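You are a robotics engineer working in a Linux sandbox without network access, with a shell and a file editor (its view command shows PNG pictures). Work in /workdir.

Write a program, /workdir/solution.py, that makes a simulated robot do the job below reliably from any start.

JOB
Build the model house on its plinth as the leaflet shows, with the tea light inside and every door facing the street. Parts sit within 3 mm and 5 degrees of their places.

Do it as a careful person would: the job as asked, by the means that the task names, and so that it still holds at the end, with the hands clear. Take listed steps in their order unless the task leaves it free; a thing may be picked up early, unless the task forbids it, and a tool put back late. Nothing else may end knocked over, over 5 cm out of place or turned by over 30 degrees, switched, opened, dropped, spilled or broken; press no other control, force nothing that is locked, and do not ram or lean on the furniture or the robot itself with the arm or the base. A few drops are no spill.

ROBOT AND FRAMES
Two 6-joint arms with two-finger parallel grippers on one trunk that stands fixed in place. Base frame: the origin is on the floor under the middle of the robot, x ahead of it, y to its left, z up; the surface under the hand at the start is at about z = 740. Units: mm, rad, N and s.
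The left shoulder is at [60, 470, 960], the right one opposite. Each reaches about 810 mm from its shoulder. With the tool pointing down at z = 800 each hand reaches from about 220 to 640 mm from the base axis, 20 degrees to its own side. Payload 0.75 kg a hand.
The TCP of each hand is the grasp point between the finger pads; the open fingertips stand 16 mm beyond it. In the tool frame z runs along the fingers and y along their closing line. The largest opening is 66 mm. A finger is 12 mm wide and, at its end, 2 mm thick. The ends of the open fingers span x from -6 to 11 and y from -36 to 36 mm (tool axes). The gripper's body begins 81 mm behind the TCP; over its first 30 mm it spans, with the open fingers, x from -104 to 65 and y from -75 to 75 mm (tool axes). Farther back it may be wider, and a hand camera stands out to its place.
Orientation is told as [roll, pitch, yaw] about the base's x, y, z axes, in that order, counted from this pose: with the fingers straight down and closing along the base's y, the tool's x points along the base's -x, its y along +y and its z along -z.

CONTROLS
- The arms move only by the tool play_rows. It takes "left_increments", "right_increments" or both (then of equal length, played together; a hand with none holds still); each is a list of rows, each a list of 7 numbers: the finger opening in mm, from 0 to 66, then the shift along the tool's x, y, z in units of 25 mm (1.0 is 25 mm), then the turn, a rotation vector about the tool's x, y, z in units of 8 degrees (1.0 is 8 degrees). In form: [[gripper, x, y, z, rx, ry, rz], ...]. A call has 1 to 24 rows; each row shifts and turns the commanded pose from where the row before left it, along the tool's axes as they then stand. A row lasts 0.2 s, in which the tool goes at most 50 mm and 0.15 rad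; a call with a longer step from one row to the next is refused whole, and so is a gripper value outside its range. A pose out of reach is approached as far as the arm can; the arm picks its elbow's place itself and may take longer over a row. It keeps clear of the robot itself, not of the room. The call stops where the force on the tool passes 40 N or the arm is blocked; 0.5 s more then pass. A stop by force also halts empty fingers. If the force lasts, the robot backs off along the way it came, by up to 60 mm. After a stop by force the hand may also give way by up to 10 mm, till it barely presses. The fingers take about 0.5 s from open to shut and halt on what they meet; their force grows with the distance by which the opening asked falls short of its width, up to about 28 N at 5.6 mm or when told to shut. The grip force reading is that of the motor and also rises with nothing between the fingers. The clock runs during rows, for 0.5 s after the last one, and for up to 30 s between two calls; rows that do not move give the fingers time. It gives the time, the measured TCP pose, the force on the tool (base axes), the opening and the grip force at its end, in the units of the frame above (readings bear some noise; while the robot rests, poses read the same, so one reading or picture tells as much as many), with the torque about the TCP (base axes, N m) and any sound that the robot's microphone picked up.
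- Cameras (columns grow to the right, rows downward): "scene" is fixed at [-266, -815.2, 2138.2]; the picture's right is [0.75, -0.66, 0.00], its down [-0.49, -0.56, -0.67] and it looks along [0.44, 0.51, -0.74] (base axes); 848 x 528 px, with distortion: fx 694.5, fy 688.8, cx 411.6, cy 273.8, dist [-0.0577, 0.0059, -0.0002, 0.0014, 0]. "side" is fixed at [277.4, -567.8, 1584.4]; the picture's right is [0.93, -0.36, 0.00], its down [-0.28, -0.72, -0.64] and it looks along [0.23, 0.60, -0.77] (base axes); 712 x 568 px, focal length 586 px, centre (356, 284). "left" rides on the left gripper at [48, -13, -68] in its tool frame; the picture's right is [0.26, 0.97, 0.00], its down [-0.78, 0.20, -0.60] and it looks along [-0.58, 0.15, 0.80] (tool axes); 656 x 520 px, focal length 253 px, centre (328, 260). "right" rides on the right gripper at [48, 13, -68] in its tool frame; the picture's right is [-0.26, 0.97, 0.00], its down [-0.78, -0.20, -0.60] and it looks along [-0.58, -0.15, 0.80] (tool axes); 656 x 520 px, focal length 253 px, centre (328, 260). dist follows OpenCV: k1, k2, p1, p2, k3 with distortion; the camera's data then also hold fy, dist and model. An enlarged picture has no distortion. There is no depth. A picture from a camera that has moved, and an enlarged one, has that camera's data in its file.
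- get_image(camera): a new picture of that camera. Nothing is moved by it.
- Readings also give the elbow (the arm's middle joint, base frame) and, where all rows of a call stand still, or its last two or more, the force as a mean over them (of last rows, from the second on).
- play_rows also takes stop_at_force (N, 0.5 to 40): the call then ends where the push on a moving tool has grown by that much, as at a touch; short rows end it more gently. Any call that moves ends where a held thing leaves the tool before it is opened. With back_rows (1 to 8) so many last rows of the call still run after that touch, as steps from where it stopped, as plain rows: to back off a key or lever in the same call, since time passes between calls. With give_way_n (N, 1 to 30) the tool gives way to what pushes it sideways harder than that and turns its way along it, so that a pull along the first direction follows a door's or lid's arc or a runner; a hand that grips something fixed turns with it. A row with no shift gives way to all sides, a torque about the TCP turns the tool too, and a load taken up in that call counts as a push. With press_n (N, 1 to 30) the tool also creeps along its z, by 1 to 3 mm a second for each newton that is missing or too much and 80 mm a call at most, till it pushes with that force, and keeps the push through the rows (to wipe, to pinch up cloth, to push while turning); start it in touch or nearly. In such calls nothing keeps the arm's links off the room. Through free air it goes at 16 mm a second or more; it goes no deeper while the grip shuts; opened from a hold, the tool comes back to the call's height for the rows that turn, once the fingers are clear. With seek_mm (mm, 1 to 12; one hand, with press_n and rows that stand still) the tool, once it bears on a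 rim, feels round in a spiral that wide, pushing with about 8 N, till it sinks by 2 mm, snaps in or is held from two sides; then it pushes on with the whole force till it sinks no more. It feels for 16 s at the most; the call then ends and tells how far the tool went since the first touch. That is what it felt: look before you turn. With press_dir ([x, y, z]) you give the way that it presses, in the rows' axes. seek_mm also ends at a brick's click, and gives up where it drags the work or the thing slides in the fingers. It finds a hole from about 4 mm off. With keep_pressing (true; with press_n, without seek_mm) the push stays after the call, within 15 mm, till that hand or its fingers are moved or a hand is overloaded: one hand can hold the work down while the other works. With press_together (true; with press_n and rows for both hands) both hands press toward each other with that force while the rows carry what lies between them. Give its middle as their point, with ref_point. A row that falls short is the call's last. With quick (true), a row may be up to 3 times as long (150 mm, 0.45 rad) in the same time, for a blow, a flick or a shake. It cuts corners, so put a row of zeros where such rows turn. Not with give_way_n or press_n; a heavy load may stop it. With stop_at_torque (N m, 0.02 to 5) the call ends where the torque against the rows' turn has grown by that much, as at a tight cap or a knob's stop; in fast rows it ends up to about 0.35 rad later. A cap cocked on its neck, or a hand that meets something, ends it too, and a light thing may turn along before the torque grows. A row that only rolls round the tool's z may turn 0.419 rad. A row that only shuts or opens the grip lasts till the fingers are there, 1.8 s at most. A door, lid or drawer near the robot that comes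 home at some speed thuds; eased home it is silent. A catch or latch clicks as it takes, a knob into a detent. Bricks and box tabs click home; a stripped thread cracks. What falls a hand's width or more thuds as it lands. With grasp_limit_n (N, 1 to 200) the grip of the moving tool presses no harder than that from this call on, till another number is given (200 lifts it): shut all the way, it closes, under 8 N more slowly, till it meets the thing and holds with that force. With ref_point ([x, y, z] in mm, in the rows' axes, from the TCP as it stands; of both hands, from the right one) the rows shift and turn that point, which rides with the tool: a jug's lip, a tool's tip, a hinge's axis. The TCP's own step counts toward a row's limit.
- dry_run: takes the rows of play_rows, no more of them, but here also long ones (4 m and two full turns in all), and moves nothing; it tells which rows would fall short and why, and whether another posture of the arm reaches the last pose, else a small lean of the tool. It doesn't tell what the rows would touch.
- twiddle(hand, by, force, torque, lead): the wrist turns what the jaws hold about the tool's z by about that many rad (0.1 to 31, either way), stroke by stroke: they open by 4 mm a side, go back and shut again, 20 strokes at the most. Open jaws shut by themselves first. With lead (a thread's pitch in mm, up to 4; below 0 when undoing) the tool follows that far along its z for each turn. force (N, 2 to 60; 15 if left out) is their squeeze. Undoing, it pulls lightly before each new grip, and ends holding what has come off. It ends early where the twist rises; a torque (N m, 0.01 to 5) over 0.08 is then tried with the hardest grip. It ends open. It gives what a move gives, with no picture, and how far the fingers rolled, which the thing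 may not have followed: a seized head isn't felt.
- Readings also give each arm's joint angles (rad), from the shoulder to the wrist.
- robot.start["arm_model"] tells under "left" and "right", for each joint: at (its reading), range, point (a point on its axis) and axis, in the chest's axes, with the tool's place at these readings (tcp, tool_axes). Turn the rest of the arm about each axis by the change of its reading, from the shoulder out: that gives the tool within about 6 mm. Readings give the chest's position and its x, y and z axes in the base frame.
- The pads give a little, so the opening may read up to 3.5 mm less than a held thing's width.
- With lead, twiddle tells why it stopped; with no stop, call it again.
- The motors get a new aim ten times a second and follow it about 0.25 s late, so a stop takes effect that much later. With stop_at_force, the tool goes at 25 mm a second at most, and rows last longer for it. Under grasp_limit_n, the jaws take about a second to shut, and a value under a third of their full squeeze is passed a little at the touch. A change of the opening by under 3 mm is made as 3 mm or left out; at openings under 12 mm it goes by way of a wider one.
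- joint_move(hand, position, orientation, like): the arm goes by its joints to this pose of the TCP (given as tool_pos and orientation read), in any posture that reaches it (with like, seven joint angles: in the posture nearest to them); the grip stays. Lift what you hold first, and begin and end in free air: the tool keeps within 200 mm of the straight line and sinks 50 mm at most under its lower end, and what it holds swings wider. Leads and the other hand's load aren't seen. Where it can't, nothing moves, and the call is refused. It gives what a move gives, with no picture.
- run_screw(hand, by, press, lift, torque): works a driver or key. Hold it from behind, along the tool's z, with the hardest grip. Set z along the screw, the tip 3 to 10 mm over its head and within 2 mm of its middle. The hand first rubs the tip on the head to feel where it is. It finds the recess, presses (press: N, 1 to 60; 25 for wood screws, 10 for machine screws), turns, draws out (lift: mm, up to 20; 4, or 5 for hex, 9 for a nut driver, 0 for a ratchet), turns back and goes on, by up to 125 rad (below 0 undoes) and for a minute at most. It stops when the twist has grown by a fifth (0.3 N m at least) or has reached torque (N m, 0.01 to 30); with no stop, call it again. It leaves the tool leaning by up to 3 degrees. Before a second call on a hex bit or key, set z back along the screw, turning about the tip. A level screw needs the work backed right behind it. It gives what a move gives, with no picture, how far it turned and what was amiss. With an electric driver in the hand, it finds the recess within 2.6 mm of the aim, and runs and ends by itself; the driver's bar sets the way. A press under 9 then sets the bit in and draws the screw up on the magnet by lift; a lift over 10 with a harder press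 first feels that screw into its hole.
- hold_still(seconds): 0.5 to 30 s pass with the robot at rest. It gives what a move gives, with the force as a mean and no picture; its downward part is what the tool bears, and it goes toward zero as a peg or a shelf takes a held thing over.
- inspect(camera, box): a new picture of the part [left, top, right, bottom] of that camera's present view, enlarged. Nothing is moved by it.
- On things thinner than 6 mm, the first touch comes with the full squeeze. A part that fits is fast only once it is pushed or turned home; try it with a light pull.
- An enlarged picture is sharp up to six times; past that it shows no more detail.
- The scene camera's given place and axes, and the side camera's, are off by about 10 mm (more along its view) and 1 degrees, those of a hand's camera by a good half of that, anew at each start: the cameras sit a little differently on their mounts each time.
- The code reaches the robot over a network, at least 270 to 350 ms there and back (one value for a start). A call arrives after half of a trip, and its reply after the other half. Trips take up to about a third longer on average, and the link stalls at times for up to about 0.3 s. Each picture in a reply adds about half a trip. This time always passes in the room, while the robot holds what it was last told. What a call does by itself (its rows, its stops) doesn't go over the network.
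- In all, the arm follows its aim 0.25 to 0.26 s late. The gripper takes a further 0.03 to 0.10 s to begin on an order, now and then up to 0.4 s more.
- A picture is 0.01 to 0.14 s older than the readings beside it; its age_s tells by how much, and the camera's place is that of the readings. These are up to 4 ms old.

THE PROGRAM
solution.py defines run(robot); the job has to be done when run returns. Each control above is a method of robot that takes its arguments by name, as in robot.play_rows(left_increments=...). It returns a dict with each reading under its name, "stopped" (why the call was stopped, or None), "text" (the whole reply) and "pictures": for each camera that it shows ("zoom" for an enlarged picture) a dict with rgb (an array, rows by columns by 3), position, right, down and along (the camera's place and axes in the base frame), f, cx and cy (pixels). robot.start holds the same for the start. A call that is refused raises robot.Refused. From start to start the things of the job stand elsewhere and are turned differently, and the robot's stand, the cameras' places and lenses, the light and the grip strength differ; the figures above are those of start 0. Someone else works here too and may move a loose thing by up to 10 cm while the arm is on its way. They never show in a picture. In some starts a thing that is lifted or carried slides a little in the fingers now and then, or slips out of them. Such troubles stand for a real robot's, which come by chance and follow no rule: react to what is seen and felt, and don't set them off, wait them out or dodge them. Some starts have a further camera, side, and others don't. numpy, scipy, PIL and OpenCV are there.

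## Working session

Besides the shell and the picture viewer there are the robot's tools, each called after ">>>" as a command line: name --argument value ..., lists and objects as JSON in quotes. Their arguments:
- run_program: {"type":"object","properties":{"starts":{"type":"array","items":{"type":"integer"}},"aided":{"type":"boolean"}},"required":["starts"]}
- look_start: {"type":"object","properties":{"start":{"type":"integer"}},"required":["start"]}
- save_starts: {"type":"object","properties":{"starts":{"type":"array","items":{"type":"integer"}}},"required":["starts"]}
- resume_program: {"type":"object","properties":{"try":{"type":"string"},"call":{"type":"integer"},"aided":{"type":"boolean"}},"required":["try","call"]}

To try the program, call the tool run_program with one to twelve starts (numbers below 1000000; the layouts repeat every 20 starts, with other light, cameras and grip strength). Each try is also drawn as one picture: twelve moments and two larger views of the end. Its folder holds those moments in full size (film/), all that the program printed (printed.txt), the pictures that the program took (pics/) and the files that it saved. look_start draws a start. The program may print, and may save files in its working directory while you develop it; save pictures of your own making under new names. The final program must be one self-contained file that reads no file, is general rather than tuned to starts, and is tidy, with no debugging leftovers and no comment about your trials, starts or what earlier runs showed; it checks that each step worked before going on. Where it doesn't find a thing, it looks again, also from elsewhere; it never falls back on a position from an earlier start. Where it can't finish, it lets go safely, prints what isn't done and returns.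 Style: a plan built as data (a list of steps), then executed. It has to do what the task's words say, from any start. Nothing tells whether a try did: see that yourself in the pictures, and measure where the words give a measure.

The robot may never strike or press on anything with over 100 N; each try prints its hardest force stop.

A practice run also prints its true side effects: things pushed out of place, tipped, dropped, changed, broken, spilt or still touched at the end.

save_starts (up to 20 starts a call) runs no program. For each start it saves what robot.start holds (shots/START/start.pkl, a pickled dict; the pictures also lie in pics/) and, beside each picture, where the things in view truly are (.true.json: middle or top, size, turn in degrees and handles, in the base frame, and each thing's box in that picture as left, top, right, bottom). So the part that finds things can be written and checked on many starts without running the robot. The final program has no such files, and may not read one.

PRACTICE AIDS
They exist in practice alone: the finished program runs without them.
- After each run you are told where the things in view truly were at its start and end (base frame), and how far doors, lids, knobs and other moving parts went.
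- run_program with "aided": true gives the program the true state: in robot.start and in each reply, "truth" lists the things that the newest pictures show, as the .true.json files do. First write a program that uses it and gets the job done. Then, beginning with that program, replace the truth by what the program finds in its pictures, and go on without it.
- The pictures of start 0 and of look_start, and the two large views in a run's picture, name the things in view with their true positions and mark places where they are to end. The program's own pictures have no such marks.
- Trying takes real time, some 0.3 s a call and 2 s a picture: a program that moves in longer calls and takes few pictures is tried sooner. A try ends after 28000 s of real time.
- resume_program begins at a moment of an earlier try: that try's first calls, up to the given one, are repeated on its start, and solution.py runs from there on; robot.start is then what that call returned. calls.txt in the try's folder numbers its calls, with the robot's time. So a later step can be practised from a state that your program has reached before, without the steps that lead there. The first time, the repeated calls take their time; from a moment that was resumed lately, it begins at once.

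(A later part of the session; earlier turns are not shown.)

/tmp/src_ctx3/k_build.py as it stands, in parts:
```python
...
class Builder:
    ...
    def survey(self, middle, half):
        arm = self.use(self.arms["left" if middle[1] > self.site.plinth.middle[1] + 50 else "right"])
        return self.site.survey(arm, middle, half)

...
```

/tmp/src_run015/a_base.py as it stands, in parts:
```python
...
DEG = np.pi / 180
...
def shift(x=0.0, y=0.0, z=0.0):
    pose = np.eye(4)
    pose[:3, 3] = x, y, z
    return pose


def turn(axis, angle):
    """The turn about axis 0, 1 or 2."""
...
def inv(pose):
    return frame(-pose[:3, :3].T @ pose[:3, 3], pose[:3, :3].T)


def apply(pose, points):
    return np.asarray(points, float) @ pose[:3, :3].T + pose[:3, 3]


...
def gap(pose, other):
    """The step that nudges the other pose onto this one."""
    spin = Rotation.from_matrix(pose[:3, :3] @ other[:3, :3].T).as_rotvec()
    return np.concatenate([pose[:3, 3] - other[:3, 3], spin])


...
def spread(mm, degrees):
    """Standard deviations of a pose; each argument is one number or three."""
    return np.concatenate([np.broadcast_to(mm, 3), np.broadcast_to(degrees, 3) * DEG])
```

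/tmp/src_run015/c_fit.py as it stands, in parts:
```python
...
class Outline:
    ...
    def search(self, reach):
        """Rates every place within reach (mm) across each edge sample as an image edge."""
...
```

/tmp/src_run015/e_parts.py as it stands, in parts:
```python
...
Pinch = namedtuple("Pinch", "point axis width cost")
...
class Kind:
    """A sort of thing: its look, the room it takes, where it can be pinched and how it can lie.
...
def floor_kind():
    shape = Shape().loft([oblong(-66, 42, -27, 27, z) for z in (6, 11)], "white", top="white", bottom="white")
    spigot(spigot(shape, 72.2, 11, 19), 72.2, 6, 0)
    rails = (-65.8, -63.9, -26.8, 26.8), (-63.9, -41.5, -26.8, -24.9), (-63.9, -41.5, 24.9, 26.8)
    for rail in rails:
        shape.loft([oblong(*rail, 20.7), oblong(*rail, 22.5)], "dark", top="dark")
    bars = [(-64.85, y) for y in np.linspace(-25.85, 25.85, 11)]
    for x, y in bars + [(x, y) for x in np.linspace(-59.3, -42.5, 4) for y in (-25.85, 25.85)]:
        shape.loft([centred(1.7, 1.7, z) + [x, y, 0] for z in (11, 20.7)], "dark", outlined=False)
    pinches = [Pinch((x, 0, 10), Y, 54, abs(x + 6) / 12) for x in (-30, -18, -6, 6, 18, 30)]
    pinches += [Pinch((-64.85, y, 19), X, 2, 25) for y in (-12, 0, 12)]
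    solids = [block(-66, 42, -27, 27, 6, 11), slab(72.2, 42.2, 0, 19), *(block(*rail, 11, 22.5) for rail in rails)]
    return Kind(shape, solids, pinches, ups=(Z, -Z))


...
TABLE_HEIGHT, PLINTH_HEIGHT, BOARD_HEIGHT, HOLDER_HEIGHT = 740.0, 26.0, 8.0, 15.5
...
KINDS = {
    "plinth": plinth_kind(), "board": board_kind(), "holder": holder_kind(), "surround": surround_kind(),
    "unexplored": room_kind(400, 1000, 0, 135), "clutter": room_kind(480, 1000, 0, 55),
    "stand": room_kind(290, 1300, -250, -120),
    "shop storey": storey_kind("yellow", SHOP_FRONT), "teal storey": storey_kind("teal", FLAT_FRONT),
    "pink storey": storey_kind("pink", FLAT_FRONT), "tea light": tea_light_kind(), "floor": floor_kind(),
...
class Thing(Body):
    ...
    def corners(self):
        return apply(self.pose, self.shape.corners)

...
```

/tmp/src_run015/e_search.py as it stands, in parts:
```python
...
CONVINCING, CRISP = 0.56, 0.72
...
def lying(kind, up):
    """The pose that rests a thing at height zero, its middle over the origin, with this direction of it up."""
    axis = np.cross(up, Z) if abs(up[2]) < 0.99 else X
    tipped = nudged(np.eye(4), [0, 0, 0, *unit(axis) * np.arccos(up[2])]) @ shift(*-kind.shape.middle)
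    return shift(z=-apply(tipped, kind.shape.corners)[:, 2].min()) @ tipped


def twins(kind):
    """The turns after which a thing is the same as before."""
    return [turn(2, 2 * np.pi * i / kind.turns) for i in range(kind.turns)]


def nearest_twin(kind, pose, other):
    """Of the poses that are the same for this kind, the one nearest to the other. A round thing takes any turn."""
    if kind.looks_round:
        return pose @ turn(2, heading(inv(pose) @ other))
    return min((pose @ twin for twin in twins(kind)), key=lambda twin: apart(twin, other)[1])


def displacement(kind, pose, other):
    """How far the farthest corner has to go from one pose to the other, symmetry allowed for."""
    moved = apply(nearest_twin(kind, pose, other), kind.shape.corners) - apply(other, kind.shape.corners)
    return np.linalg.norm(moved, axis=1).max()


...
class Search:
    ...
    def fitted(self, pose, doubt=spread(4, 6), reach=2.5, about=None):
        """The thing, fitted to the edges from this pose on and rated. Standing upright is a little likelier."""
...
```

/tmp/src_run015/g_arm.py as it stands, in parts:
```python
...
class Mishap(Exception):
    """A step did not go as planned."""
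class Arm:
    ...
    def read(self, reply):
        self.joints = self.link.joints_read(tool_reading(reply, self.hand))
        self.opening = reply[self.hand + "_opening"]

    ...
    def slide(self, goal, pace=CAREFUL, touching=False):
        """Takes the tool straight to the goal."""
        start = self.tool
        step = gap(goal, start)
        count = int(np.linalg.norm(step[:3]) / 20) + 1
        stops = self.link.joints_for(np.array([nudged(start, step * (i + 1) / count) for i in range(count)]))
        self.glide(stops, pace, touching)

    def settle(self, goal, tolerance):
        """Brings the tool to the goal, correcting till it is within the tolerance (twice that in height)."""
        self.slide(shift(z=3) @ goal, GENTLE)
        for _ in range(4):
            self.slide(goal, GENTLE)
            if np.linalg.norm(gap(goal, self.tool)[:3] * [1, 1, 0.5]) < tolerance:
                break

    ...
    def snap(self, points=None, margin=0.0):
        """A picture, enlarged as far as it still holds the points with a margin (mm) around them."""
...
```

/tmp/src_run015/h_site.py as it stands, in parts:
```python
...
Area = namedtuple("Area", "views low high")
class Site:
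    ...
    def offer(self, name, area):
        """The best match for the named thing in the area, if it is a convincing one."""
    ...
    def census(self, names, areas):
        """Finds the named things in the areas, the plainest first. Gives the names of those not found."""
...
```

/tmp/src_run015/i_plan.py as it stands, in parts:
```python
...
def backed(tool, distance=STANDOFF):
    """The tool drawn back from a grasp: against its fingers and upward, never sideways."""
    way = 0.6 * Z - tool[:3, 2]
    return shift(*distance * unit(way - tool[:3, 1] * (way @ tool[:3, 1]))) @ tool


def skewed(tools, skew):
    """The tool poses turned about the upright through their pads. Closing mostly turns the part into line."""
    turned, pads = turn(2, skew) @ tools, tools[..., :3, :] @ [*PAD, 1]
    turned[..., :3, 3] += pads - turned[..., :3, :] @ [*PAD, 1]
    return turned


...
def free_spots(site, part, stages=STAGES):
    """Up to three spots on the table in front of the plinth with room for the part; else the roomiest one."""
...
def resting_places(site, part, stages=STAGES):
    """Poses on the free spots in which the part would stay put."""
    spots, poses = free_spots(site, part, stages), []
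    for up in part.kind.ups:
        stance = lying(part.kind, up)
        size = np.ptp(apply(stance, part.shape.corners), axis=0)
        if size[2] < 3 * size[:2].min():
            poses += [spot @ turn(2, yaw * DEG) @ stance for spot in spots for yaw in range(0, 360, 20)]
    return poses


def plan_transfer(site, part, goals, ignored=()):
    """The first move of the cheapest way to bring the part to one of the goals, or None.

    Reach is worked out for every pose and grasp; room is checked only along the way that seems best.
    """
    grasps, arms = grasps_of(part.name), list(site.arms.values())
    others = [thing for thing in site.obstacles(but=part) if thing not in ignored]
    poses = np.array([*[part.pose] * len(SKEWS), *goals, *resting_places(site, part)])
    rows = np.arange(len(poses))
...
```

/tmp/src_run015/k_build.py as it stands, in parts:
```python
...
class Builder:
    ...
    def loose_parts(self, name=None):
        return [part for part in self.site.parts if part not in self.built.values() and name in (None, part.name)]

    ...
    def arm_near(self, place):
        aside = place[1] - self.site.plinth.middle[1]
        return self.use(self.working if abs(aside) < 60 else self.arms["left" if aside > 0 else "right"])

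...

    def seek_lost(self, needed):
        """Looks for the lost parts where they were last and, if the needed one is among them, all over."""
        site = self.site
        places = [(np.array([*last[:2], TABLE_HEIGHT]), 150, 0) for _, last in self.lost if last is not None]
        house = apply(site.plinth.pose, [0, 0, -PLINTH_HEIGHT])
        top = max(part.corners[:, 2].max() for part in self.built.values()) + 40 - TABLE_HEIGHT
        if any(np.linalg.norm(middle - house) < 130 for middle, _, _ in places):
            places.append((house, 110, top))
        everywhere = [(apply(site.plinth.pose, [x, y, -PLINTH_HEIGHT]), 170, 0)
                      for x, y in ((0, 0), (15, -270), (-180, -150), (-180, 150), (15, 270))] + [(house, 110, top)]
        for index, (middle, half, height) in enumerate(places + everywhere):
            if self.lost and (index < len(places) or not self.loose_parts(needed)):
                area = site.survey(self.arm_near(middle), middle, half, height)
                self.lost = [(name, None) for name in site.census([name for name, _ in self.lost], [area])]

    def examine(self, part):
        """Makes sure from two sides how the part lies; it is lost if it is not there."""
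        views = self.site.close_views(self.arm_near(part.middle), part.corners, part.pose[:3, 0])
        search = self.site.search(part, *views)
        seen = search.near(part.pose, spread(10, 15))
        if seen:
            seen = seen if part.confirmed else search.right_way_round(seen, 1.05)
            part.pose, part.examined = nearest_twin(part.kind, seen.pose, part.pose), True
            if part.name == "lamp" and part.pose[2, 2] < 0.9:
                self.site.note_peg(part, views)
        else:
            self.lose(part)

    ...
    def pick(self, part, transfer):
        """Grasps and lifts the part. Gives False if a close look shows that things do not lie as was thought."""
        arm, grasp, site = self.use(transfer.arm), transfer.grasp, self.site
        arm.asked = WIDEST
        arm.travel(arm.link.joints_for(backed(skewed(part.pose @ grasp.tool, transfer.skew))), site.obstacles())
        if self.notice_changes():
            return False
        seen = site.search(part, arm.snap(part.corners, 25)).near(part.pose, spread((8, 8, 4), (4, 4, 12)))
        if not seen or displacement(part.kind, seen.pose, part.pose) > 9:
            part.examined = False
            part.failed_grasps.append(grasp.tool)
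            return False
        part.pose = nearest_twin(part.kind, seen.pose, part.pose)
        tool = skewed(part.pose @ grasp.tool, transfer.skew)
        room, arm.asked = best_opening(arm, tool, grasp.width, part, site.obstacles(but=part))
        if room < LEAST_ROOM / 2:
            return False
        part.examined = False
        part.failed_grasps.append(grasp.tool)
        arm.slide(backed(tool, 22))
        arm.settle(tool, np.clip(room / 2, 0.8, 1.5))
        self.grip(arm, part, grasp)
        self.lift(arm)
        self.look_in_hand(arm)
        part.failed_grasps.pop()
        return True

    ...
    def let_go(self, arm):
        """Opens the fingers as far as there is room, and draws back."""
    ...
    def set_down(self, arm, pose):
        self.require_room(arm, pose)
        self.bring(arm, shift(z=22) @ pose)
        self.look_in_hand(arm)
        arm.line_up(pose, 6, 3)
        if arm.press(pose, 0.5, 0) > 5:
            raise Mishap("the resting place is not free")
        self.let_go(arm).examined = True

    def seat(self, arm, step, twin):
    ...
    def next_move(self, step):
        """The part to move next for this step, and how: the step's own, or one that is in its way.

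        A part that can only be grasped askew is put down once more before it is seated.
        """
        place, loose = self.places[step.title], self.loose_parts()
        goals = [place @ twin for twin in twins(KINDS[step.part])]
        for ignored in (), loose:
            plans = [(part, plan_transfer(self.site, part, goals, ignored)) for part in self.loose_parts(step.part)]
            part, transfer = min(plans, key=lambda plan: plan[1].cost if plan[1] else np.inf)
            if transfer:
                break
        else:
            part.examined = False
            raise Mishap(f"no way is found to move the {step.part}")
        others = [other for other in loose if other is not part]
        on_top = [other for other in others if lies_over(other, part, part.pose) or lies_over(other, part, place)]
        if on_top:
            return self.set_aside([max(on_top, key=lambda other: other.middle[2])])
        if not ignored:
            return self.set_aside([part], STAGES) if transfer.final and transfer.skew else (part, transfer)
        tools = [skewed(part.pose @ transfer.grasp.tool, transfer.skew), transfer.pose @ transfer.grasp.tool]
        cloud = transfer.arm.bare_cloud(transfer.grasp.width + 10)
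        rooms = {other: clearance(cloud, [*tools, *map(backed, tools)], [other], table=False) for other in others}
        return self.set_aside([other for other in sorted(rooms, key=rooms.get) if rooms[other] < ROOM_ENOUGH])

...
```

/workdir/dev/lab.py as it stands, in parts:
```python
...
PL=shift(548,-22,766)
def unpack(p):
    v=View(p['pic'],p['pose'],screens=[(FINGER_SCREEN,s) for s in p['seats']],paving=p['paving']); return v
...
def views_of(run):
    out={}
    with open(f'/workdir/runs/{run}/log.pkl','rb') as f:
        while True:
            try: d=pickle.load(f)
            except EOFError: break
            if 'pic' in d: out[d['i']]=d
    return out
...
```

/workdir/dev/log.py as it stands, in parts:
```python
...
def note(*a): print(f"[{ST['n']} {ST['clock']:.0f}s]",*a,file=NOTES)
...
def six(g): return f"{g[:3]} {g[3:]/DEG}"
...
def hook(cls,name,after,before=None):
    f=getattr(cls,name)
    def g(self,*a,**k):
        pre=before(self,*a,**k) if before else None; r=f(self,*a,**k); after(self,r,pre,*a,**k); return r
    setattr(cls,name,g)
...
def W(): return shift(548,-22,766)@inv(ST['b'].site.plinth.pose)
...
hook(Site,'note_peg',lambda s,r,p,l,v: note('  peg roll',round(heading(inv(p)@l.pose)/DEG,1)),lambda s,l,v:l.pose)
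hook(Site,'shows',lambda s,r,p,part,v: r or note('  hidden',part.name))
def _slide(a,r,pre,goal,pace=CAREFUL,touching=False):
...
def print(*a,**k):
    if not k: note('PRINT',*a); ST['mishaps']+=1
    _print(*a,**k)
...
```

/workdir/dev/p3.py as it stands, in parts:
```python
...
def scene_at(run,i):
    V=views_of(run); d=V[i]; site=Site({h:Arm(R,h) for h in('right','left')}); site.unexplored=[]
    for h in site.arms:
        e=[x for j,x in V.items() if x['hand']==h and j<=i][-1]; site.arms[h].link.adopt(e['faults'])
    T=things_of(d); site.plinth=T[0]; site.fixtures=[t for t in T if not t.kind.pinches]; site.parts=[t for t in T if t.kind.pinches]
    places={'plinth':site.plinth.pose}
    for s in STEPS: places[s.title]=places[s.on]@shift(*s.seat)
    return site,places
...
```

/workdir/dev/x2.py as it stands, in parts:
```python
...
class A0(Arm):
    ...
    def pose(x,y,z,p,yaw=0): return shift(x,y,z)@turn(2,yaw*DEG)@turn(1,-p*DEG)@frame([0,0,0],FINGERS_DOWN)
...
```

View /tmp/m.png

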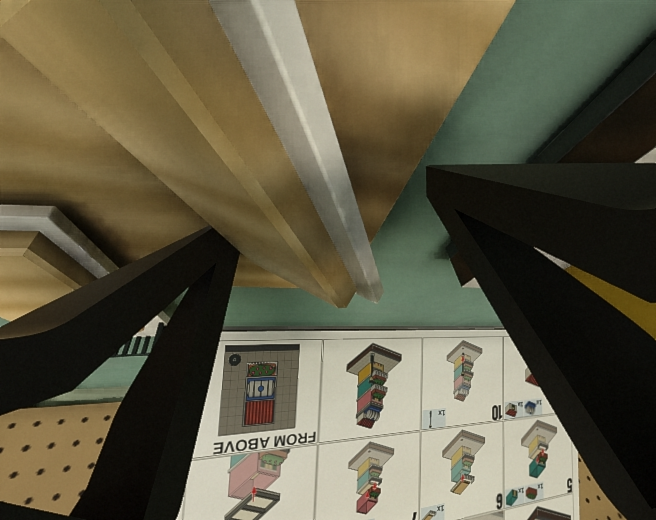

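```bash
cd /workdir && python3 - <<'EOF'
def sub(f,a,b):
    s=open('src/'+f).read(); assert s.count(a)==1,(f,a,s.count(a)); open('src/'+f,'w').write(s.replace(a,b))
# floor stances
sub('e_parts.py','''    pinches += [Pinch((-64.85, y, 19), X, 2, 25) for y in (-12, 0, 12)]
''','''    pinches += [Pinch((-64.85, y, 19), X, 2, 25) for y in (-12, 0, 12)]
    pinches += [Pinch((x, y, 9.5), Z, 19, 4) for x in (-12, 12) for y in (-13, 13)]
''')
sub('e_parts.py','return Kind(shape, solids, pinches, ups=(Z, -Z))','return Kind(shape, solids, pinches, ups=(Z, -Z, Y, -Y))')
sub('i_plan.py','if size[2] < 3 * size[:2].min():','if size[2] < 2.2 * size[:2].min():')
sub('i_plan.py','''def plan_transfer(''','''def leaning_places(site, part):
    """Poses on the free spots from which the part would tip onto its base."""
    ups = [turn(axis, angle * DEG)[:3, 2] for axis in (0, 1) for angle in (-60, -45, -30, 30, 45, 60)]
    stances = [lying(part.kind, up) for up in ups if abs(up @ (part.kind.high - part.kind.low)) > 0]
    return [spot @ turn(2, yaw * DEG) @ stance for spot in free_spots(site, part)
            for yaw in range(0, 360, 30) for stance in stances]


def plan_transfer(''')
sub('i_plan.py','''    stances = [lying(part.kind, up) for up in ups if abs(up @ (part.kind.high - part.kind.low)) > 0]
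''','''    size = part.kind.high - part.kind.low
    stances = [lying(part.kind, up) for up in ups if 1.3 * np.hypot(*up[:2] / size[:2]) < up[2] / size[2]]
''')
sub('k_build.py','''        else:
            part.examined = False
            raise Mishap(f"no way is found to move the {step.part}")
''','''        else:
            transfer = part.pose[2, 2] < 0.7 and plan_transfer(self.site, part, leaning_places(self.site, part))
            if transfer:
                return part, transfer._replace(final=False)
            part.examined = False
            raise Mishap(f"no way is found to move the {step.part}")
''')
sub('k_build.py','''        self.let_go(arm).examined = True
''','''        self.let_go(arm).examined = np.abs(pose[2, :3]).max() > 0.99
''')
sub('k_build.py','''        A part that can only be grasped askew is put down once more before it is seated.
''','''        A part that can only be grasped askew is put down once more before it is seated. One that cannot be
        turned upright in the hand is leant so that it tips onto its base.
''')
# seeking
s=open('src/k_build.py').read(); a=s.index('    def seek_lost'); b=s.index('    def examine')
s=s[:a]+'''    def seek_lost(self, needed):
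        """Looks for the lost parts where they were last and, if the needed one is among them, all over."""
        table = self.site.plinth.pose @ shift(z=-PLINTH_HEIGHT)
        top = max(part.corners[:, 2].max() for part in self.built.values())
        house = table[:3, 3], 110, top + 40 - TABLE_HEIGHT
        places = [(np.array([*last[:2], TABLE_HEIGHT]), 150, 0) for _, last in self.lost if last is not None]
        near_house = any(np.linalg.norm(middle - house[0]) < 130 for middle, _, _ in places)
        self.comb(places + [house] * near_house)
        if not self.loose_parts(needed):
            middles = (0, 0), (15, -270), (-180, -150), (-180, 150), (15, 270)
            self.comb([(apply(table, [x, y, 0]), 170, 0) for x, y in middles] + [house])

    def comb(self, places):
        """Looks for the lost parts in these places: for such as lie flat, then for such as lean on something."""
        missing, areas = [name for name, _ in self.lost], []
        for middle, half, height in places:
            if missing:
                areas.append(self.site.survey(self.arm_near(middle), middle, half, height))
                missing = self.site.census(missing, areas[-1:])
                self.lost = [(name, None) for name in missing]
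        for area in areas:
            if area.high[2] == area.low[2]:
                missing = self.site.census(missing, [area._replace(high=area.high + 50 * Z)])
                self.lost = [(name, None) for name in missing]

'''+s[b:]
open('src/k_build.py','w').write(s)
# last look
sub('k_build.py','''        arm.slide(backed(tool, 22))
        arm.settle(tool, np.clip(room / 2, 0.8, 1.5))
''','''        arm.slide(backed(tool, 24))
        seen = site.search(part, arm.snap(part.corners, 15)).fitted(part.pose, spread(1.2, 1.2))
        if seen.edges < CRISP - 0.07 or displacement(part.kind, seen.pose, part.pose) > 6:
            arm.slide(backed(tool))
            return False
        part.pose = nearest_twin(part.kind, seen.pose, part.pose)
        arm.settle(skewed(part.pose @ grasp.tool, transfer.skew), np.clip(room / 2, 0.8, 1.5))
''')
s=open('dev/log.py').read()
s=s.replace("hook(Site,'shows'","hook(Search,'fitted',lambda s,r,p,pose,doubt=None,*a,**k: doubt is not None and doubt[0]==1.2 and note(f\" view{ST['view']} last\",s.name,f'{r.colour:.2f}/{r.edges:.2f} moved '+six(gap(nearest_twin(s.kind,r.pose,pose),pose))))\nhook(Site,'shows'")
open('dev/log.py','w').write(s)
EOF
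cat > dev/p7.py <<'EOF'
from p3 import *
site,places=scene_at('015_start18',43); site.parts=[p for p in site.parts if p.name in('shop storey','tea light')]
T=site.plinth.pose@shift(z=-PLINTH_HEIGHT)
for name,title in ('floor','lower floor'),('roof','roof'),('tank','water tank'),('trough','lower trough'),('hut','stair hut'),('tea light','tea light'),('teal storey','teal storey'):
    k=KINDS[name]
    for up in list(k.ups[1:])+([-Z] if name in('tank',) else []):
        part=Thing(name,T@shift(-150,-120)@turn(2,0.5)@lying(k,up)); keep=site.parts; site.parts=([] if name=='tea light' else keep)+[part]; t0=time.time()
        tr=plan_transfer(site,part,[places[title]@t for t in twins(k)]); txt=f'{tr.cost:.0f}' if tr else 'none'
        if not tr:
            tr=plan_transfer(site,part,leaning_places(site,part)); txt+=f' lean {tr.cost:.0f} w{tr.grasp.width} {tr.final} tilt {np.degrees(np.arccos(tr.pose[2,2])):.0f}' if tr else ' NO LEAN'
        print(name,up.astype(int),txt,f'{time.time()-t0:.0f}s',end=' | ',flush=True); site.parts=keep
    print()
EOF
python3 dev/p7.py
```

```text
floor [ 0  0 -1] none lean 32 w54 False tilt 180 8s | floor [0 1 0] 59 4s | floor [ 0 -1  0] 41 1s | 
roof [ 0  0 -1] none lean 38 w54 False tilt 180 30s | roof [1 0 0] 14 0s | roof [0 1 0] none NO LEAN 5s | 
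tank [0 1 0] 17 1s | tank [1 0 0] 14 0s | tank [ 0  0 -1] 33 2s | 
trough [1 0 0] 15 1s | trough [0 1 0] 13 0s | trough [ 0  0 -1] 28 2s | 
hut [0 1 0] 33 2s | hut [ 0 -1  0] 25 0s | hut [1 0 0] 34 1s | hut [-1  0  0] 15 0s | 
tea light [1 0 0] 17 2s | 
teal storey [ 0  0 -1] 30 3s | teal storey [0 1 0] 31 1s | teal storey [ 0 -1  0] 26 2s | teal storey [1 0 0] 29 3s | teal storey [-1  0  0] 14 1s | 
```

```bash
cd /workdir && cat > dev/s6.py <<'EOF'
from p3 import *
site,places=scene_at('015_start18',49); V=views_of('015_start18'); vs=[unpack(V[i]) for i in(49,50,51)]
m=np.array([*apply(site.plinth.pose@inv(PL),[583,-163,740])[:2],740]); A=Area(vs,m-[150,150,0],m+[150,150,0]); W=PL@inv(site.plinth.pose)
for a in A,A._replace(high=A.high+50*Z):
  for n in 'floor','trough','lamp','tea light':
    t0=time.time(); keep=site.parts; t=site.offer(n,a)
    print(n,t and ((W@[*t.middle,1])[:3].round(),t.pose[2,:3].round(2),round(t.colour,2),round(t.edges,2)),f'{time.time()-t0:.0f}s')
EOF
python3 dev/s6.py
```

```text
floor (array([ 553., -178.,  775.]), array([ 0.,  1., -0.]), np.float64(0.78), np.float64(0.69)) 2s
trough None 1s
lamp None 2s
tea light None 1s
floor None 1s
trough None 2s
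lamp None 2s
tea light None 1s
```

```bash
cd /workdir && wc -l src/*.py && ls runs | tail -5 && cat dev/build.py && cat dev/log.py
```

```text
    79 src/a_base.py
    55 src/a_colour.py
   138 src/b_mesh.py
   182 src/c_fit.py
   108 src/d_kin.py
   239 src/e_parts.py
   208 src/e_search.py
    66 src/f_room.py
   238 src/g_arm.py
   163 src/h_site.py
   172 src/i_plan.py
    21 src/j_steps.py
   410 src/k_build.py
  2079 total
015_start19
015_start3
015_start5
015_start6
016_start18
import glob,sys
files=sorted(glob.glob('/workdir/src/*.py'))+['/workdir/dev/'+a for a in sys.argv[1:]]
open('/workdir/solution.py','w').write('\n\n'.join(open(f).read() for f in files))
import pickle, time, traceback, json
NOTES=open('notes.txt','w',buffering=1); np.set_printoptions(precision=1,suppress=True,linewidth=250)
LOGF=open('log.pkl','wb'); ST=dict(n=0,clock=0,pending=None,b=None,truth=None,view=0,mishaps=0); LIMIT=3000
def note(*a): print(f"[{ST['n']} {ST['clock']:.0f}s]",*a,file=NOTES)
def pack(v): return dict(pic=dict(rgb=v.rgb,f=v.f,cx=v.centre[0]+.5,cy=v.centre[1]+.5),pose=v.pose,seats=[s for _,s in v.screens],paving=v.paving)
def six(g): return f"{g[:3]} {g[3:]/DEG}"
def flush():
    if ST['pending']:
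        v,d=ST['pending']; b=ST['b']; ST['pending']=None
        held=[a.load.thing for a in b.arms.values() if a.load]
        d.update(after=[(t.name,t.pose) for t in b.site.things+held],pose_after=v.pose); pickle.dump(d,LOGF); LOGF.flush()
class Spy:
    def __init__(s,r): s.r=r; s.start=r.start; s.Refused=r.Refused
    def __getattr__(s,n):
        def call(**k):
            if ST['clock']>LIMIT or ST['mishaps']>14: raise RuntimeError('cutoff')
            flush(); rep=getattr(s.r,n)(**k); ST['n']+=1; ST['clock']=rep.get('clock',ST['clock']); ST['truth']=rep.get('truth'); ST['reply']=rep
            if rep.get('stopped') or 'out of reach' in rep['text']: note('STOP',rep.get('stopped'),{h:(rep[h+'_joint angles'],rep[h+'_contact_force']) for h in('left','right') if h+'_increments' in k},rep['text'][-300:].replace('\n',' '))
            elif 'sound' in rep['text'] or 'heard' in rep['text']: note('SOUND',[l for l in rep['text'].split('\n') if 'sound' in l or 'heard' in l])
            return rep
        return call
def hook(cls,name,after,before=None):
    f=getattr(cls,name)
    def g(self,*a,**k):
        pre=before(self,*a,**k) if before else None; r=f(self,*a,**k); after(self,r,pre,*a,**k); return r
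    setattr(cls,name,g)
def _snap(arm,v,pre,*a,**k):
    b=ST['b']; held=[x.load.thing for x in b.arms.values() if x.load]; ST['view']+=1
    ST['pending']=v,dict(pack(v),joints=arm.joints,mount=arm.link.true_mount,i=ST['view'],n=ST['n'],hand=arm.hand,before=[(t.name,t.pose) for t in b.site.things+held],truth=ST['truth'],faults=arm.link.faults,held=bool(held))
hook(Arm,'snap',_snap)
hook(Builder,'__init__',lambda s,r,p,*a: ST.update(b=s))
hook(Site,'calibrate',lambda s,r,p,a: note('cal',a.hand,np.array([apart(c,a.link.camera(q))[0] for q,c,w in a.link.sightings])))
def W(): return shift(548,-22,766)@inv(ST['b'].site.plinth.pose)
def where(t): P=W()@t.pose; return f"{apply(P,t.shape.middle)} y{heading(P)/DEG:.0f} t{np.degrees(np.arccos(np.clip(P[2,2],-1,1))):.0f}"
def _census(s,r,pre,names,areas):
    for t in s.things:
        if t not in pre: note('  found',t.name,where(t),f'{t.colour:.2f}/{t.edges:.2f}')
    if r: note('  MISSING',r)
hook(Site,'census',_census,lambda s,*a: s.things)
def _move(s,r,pre,step):
    t,tr=r; f=lambda T:f"{np.degrees(np.arccos(-T[2,2])):.0f}{'^' if T[2,0]>0 else 'v'}"
    note('PLAN',step.title,':',t.name,where(t),tr.arm.hand,f'w{tr.grasp.width} at',(tr.grasp.tool@[*PAD,1])[:3],f(t.pose@tr.grasp.tool),f(tr.pose@tr.grasp.tool),f'skew {tr.skew/DEG:.0f} cost {tr.cost:.0f}','FINAL' if tr.final else (W()@tr.pose)[:3,3])
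hook(Builder,'next_move',_move)
hook(Search,'near',lambda s,r,p,pose,d: note(f" view{ST['view']}",s.name,f'{r.colour:.2f}/{r.edges:.2f} moved '+six(gap(nearest_twin(s.kind,r.pose,pose),pose)) if r else 'NOT SEEN'))
hook(Search,'right_way_round',lambda s,r,p,t,l=1: l>1 and r is not t and note('  TURNED',six(gap(r.pose,t.pose)),r.rating/t.rating))
hook(Search,'pinched',lambda s,r,p,pose,pads: note(f" view{ST['view']} hand",s.name,f'{r.colour:.2f}/{r.edges:.2f} slid '+six(gap(inv(pads)@nearest_twin(s.kind,r.pose,pose)@inv(pose)@pads,np.eye(4))) if r else 'NOT SEEN'))
hook(Site,'note_peg',lambda s,r,p,l,v: note('  peg roll',round(heading(inv(p)@l.pose)/DEG,1)),lambda s,l,v:l.pose)
hook(Search,'fitted',lambda s,r,p,pose,doubt=None,*a,**k: doubt is not None and doubt[0]==1.2 and note(f" view{ST['view']} last",s.name,f'{r.colour:.2f}/{r.edges:.2f} moved '+six(gap(nearest_twin(s.kind,r.pose,pose),pose))))
hook(Site,'shows',lambda s,r,p,part,v: r or note('  hidden',part.name))
def _slide(a,r,pre,goal,pace=CAREFUL,touching=False):
    if pace==GENTLE:
        g=a.load.grip if a.load else np.eye(4); note('   slide',gap(goal@g,pre@g)[:3],'miss',six(gap(a.tool@g,goal@g)),'F',ST['reply'][a.hand+'_contact_force'],'lag',(a.joints-a.command)*1e3)
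hook(Arm,'slide',_slide,lambda a,*x,**k:a.tool)
hook(Arm,'set_fingers',lambda a,r,p,o: note('  fingers',round(o,1),'->',a.opening))
hook(Arm,'press',lambda a,r,p,pose,push,rim: note('  pressed',a.offset(pose)))
hook(Builder,'as_reached',lambda s,r,p,arm,v,sup: note('  support',six(gap(sup.pose,p)),'reckoned',six(gap(r,sup.pose))),lambda s,arm,v,sup:sup.pose)
def _inplace(s,r,pre,step,pose):
    g=gap(nearest_twin(KINDS[step.part],pose,s.places[step.title]),s.places[step.title])
    if np.linalg.norm(g[:3])<30: note(' IN PLACE' if r else ' NOT IN PLACE',step.title,six(g))
hook(Builder,'in_place',_inplace)
hook(Builder,'check_house',lambda s,r,p: note(' CHECKED house, open:',[t.title for t in s.open_steps()][:1],f"view{ST['view']}"))
hook(Builder,'lose',lambda s,r,p,part: note(' LOSE',part.name,where(part),f"view{ST['view']}"))
_print=print
def print(*a,**k):
    if not k: note('PRINT',*a); ST['mishaps']+=1
    _print(*a,**k)
_run=run
def run(robot):
    t=time.process_time()
    try: _run(Spy(robot))
    except Exception as e: note(traceback.format_exc()); _print('CRASH',repr(e)[:200])
    flush(); note('cpu',time.process_time()-t)
```

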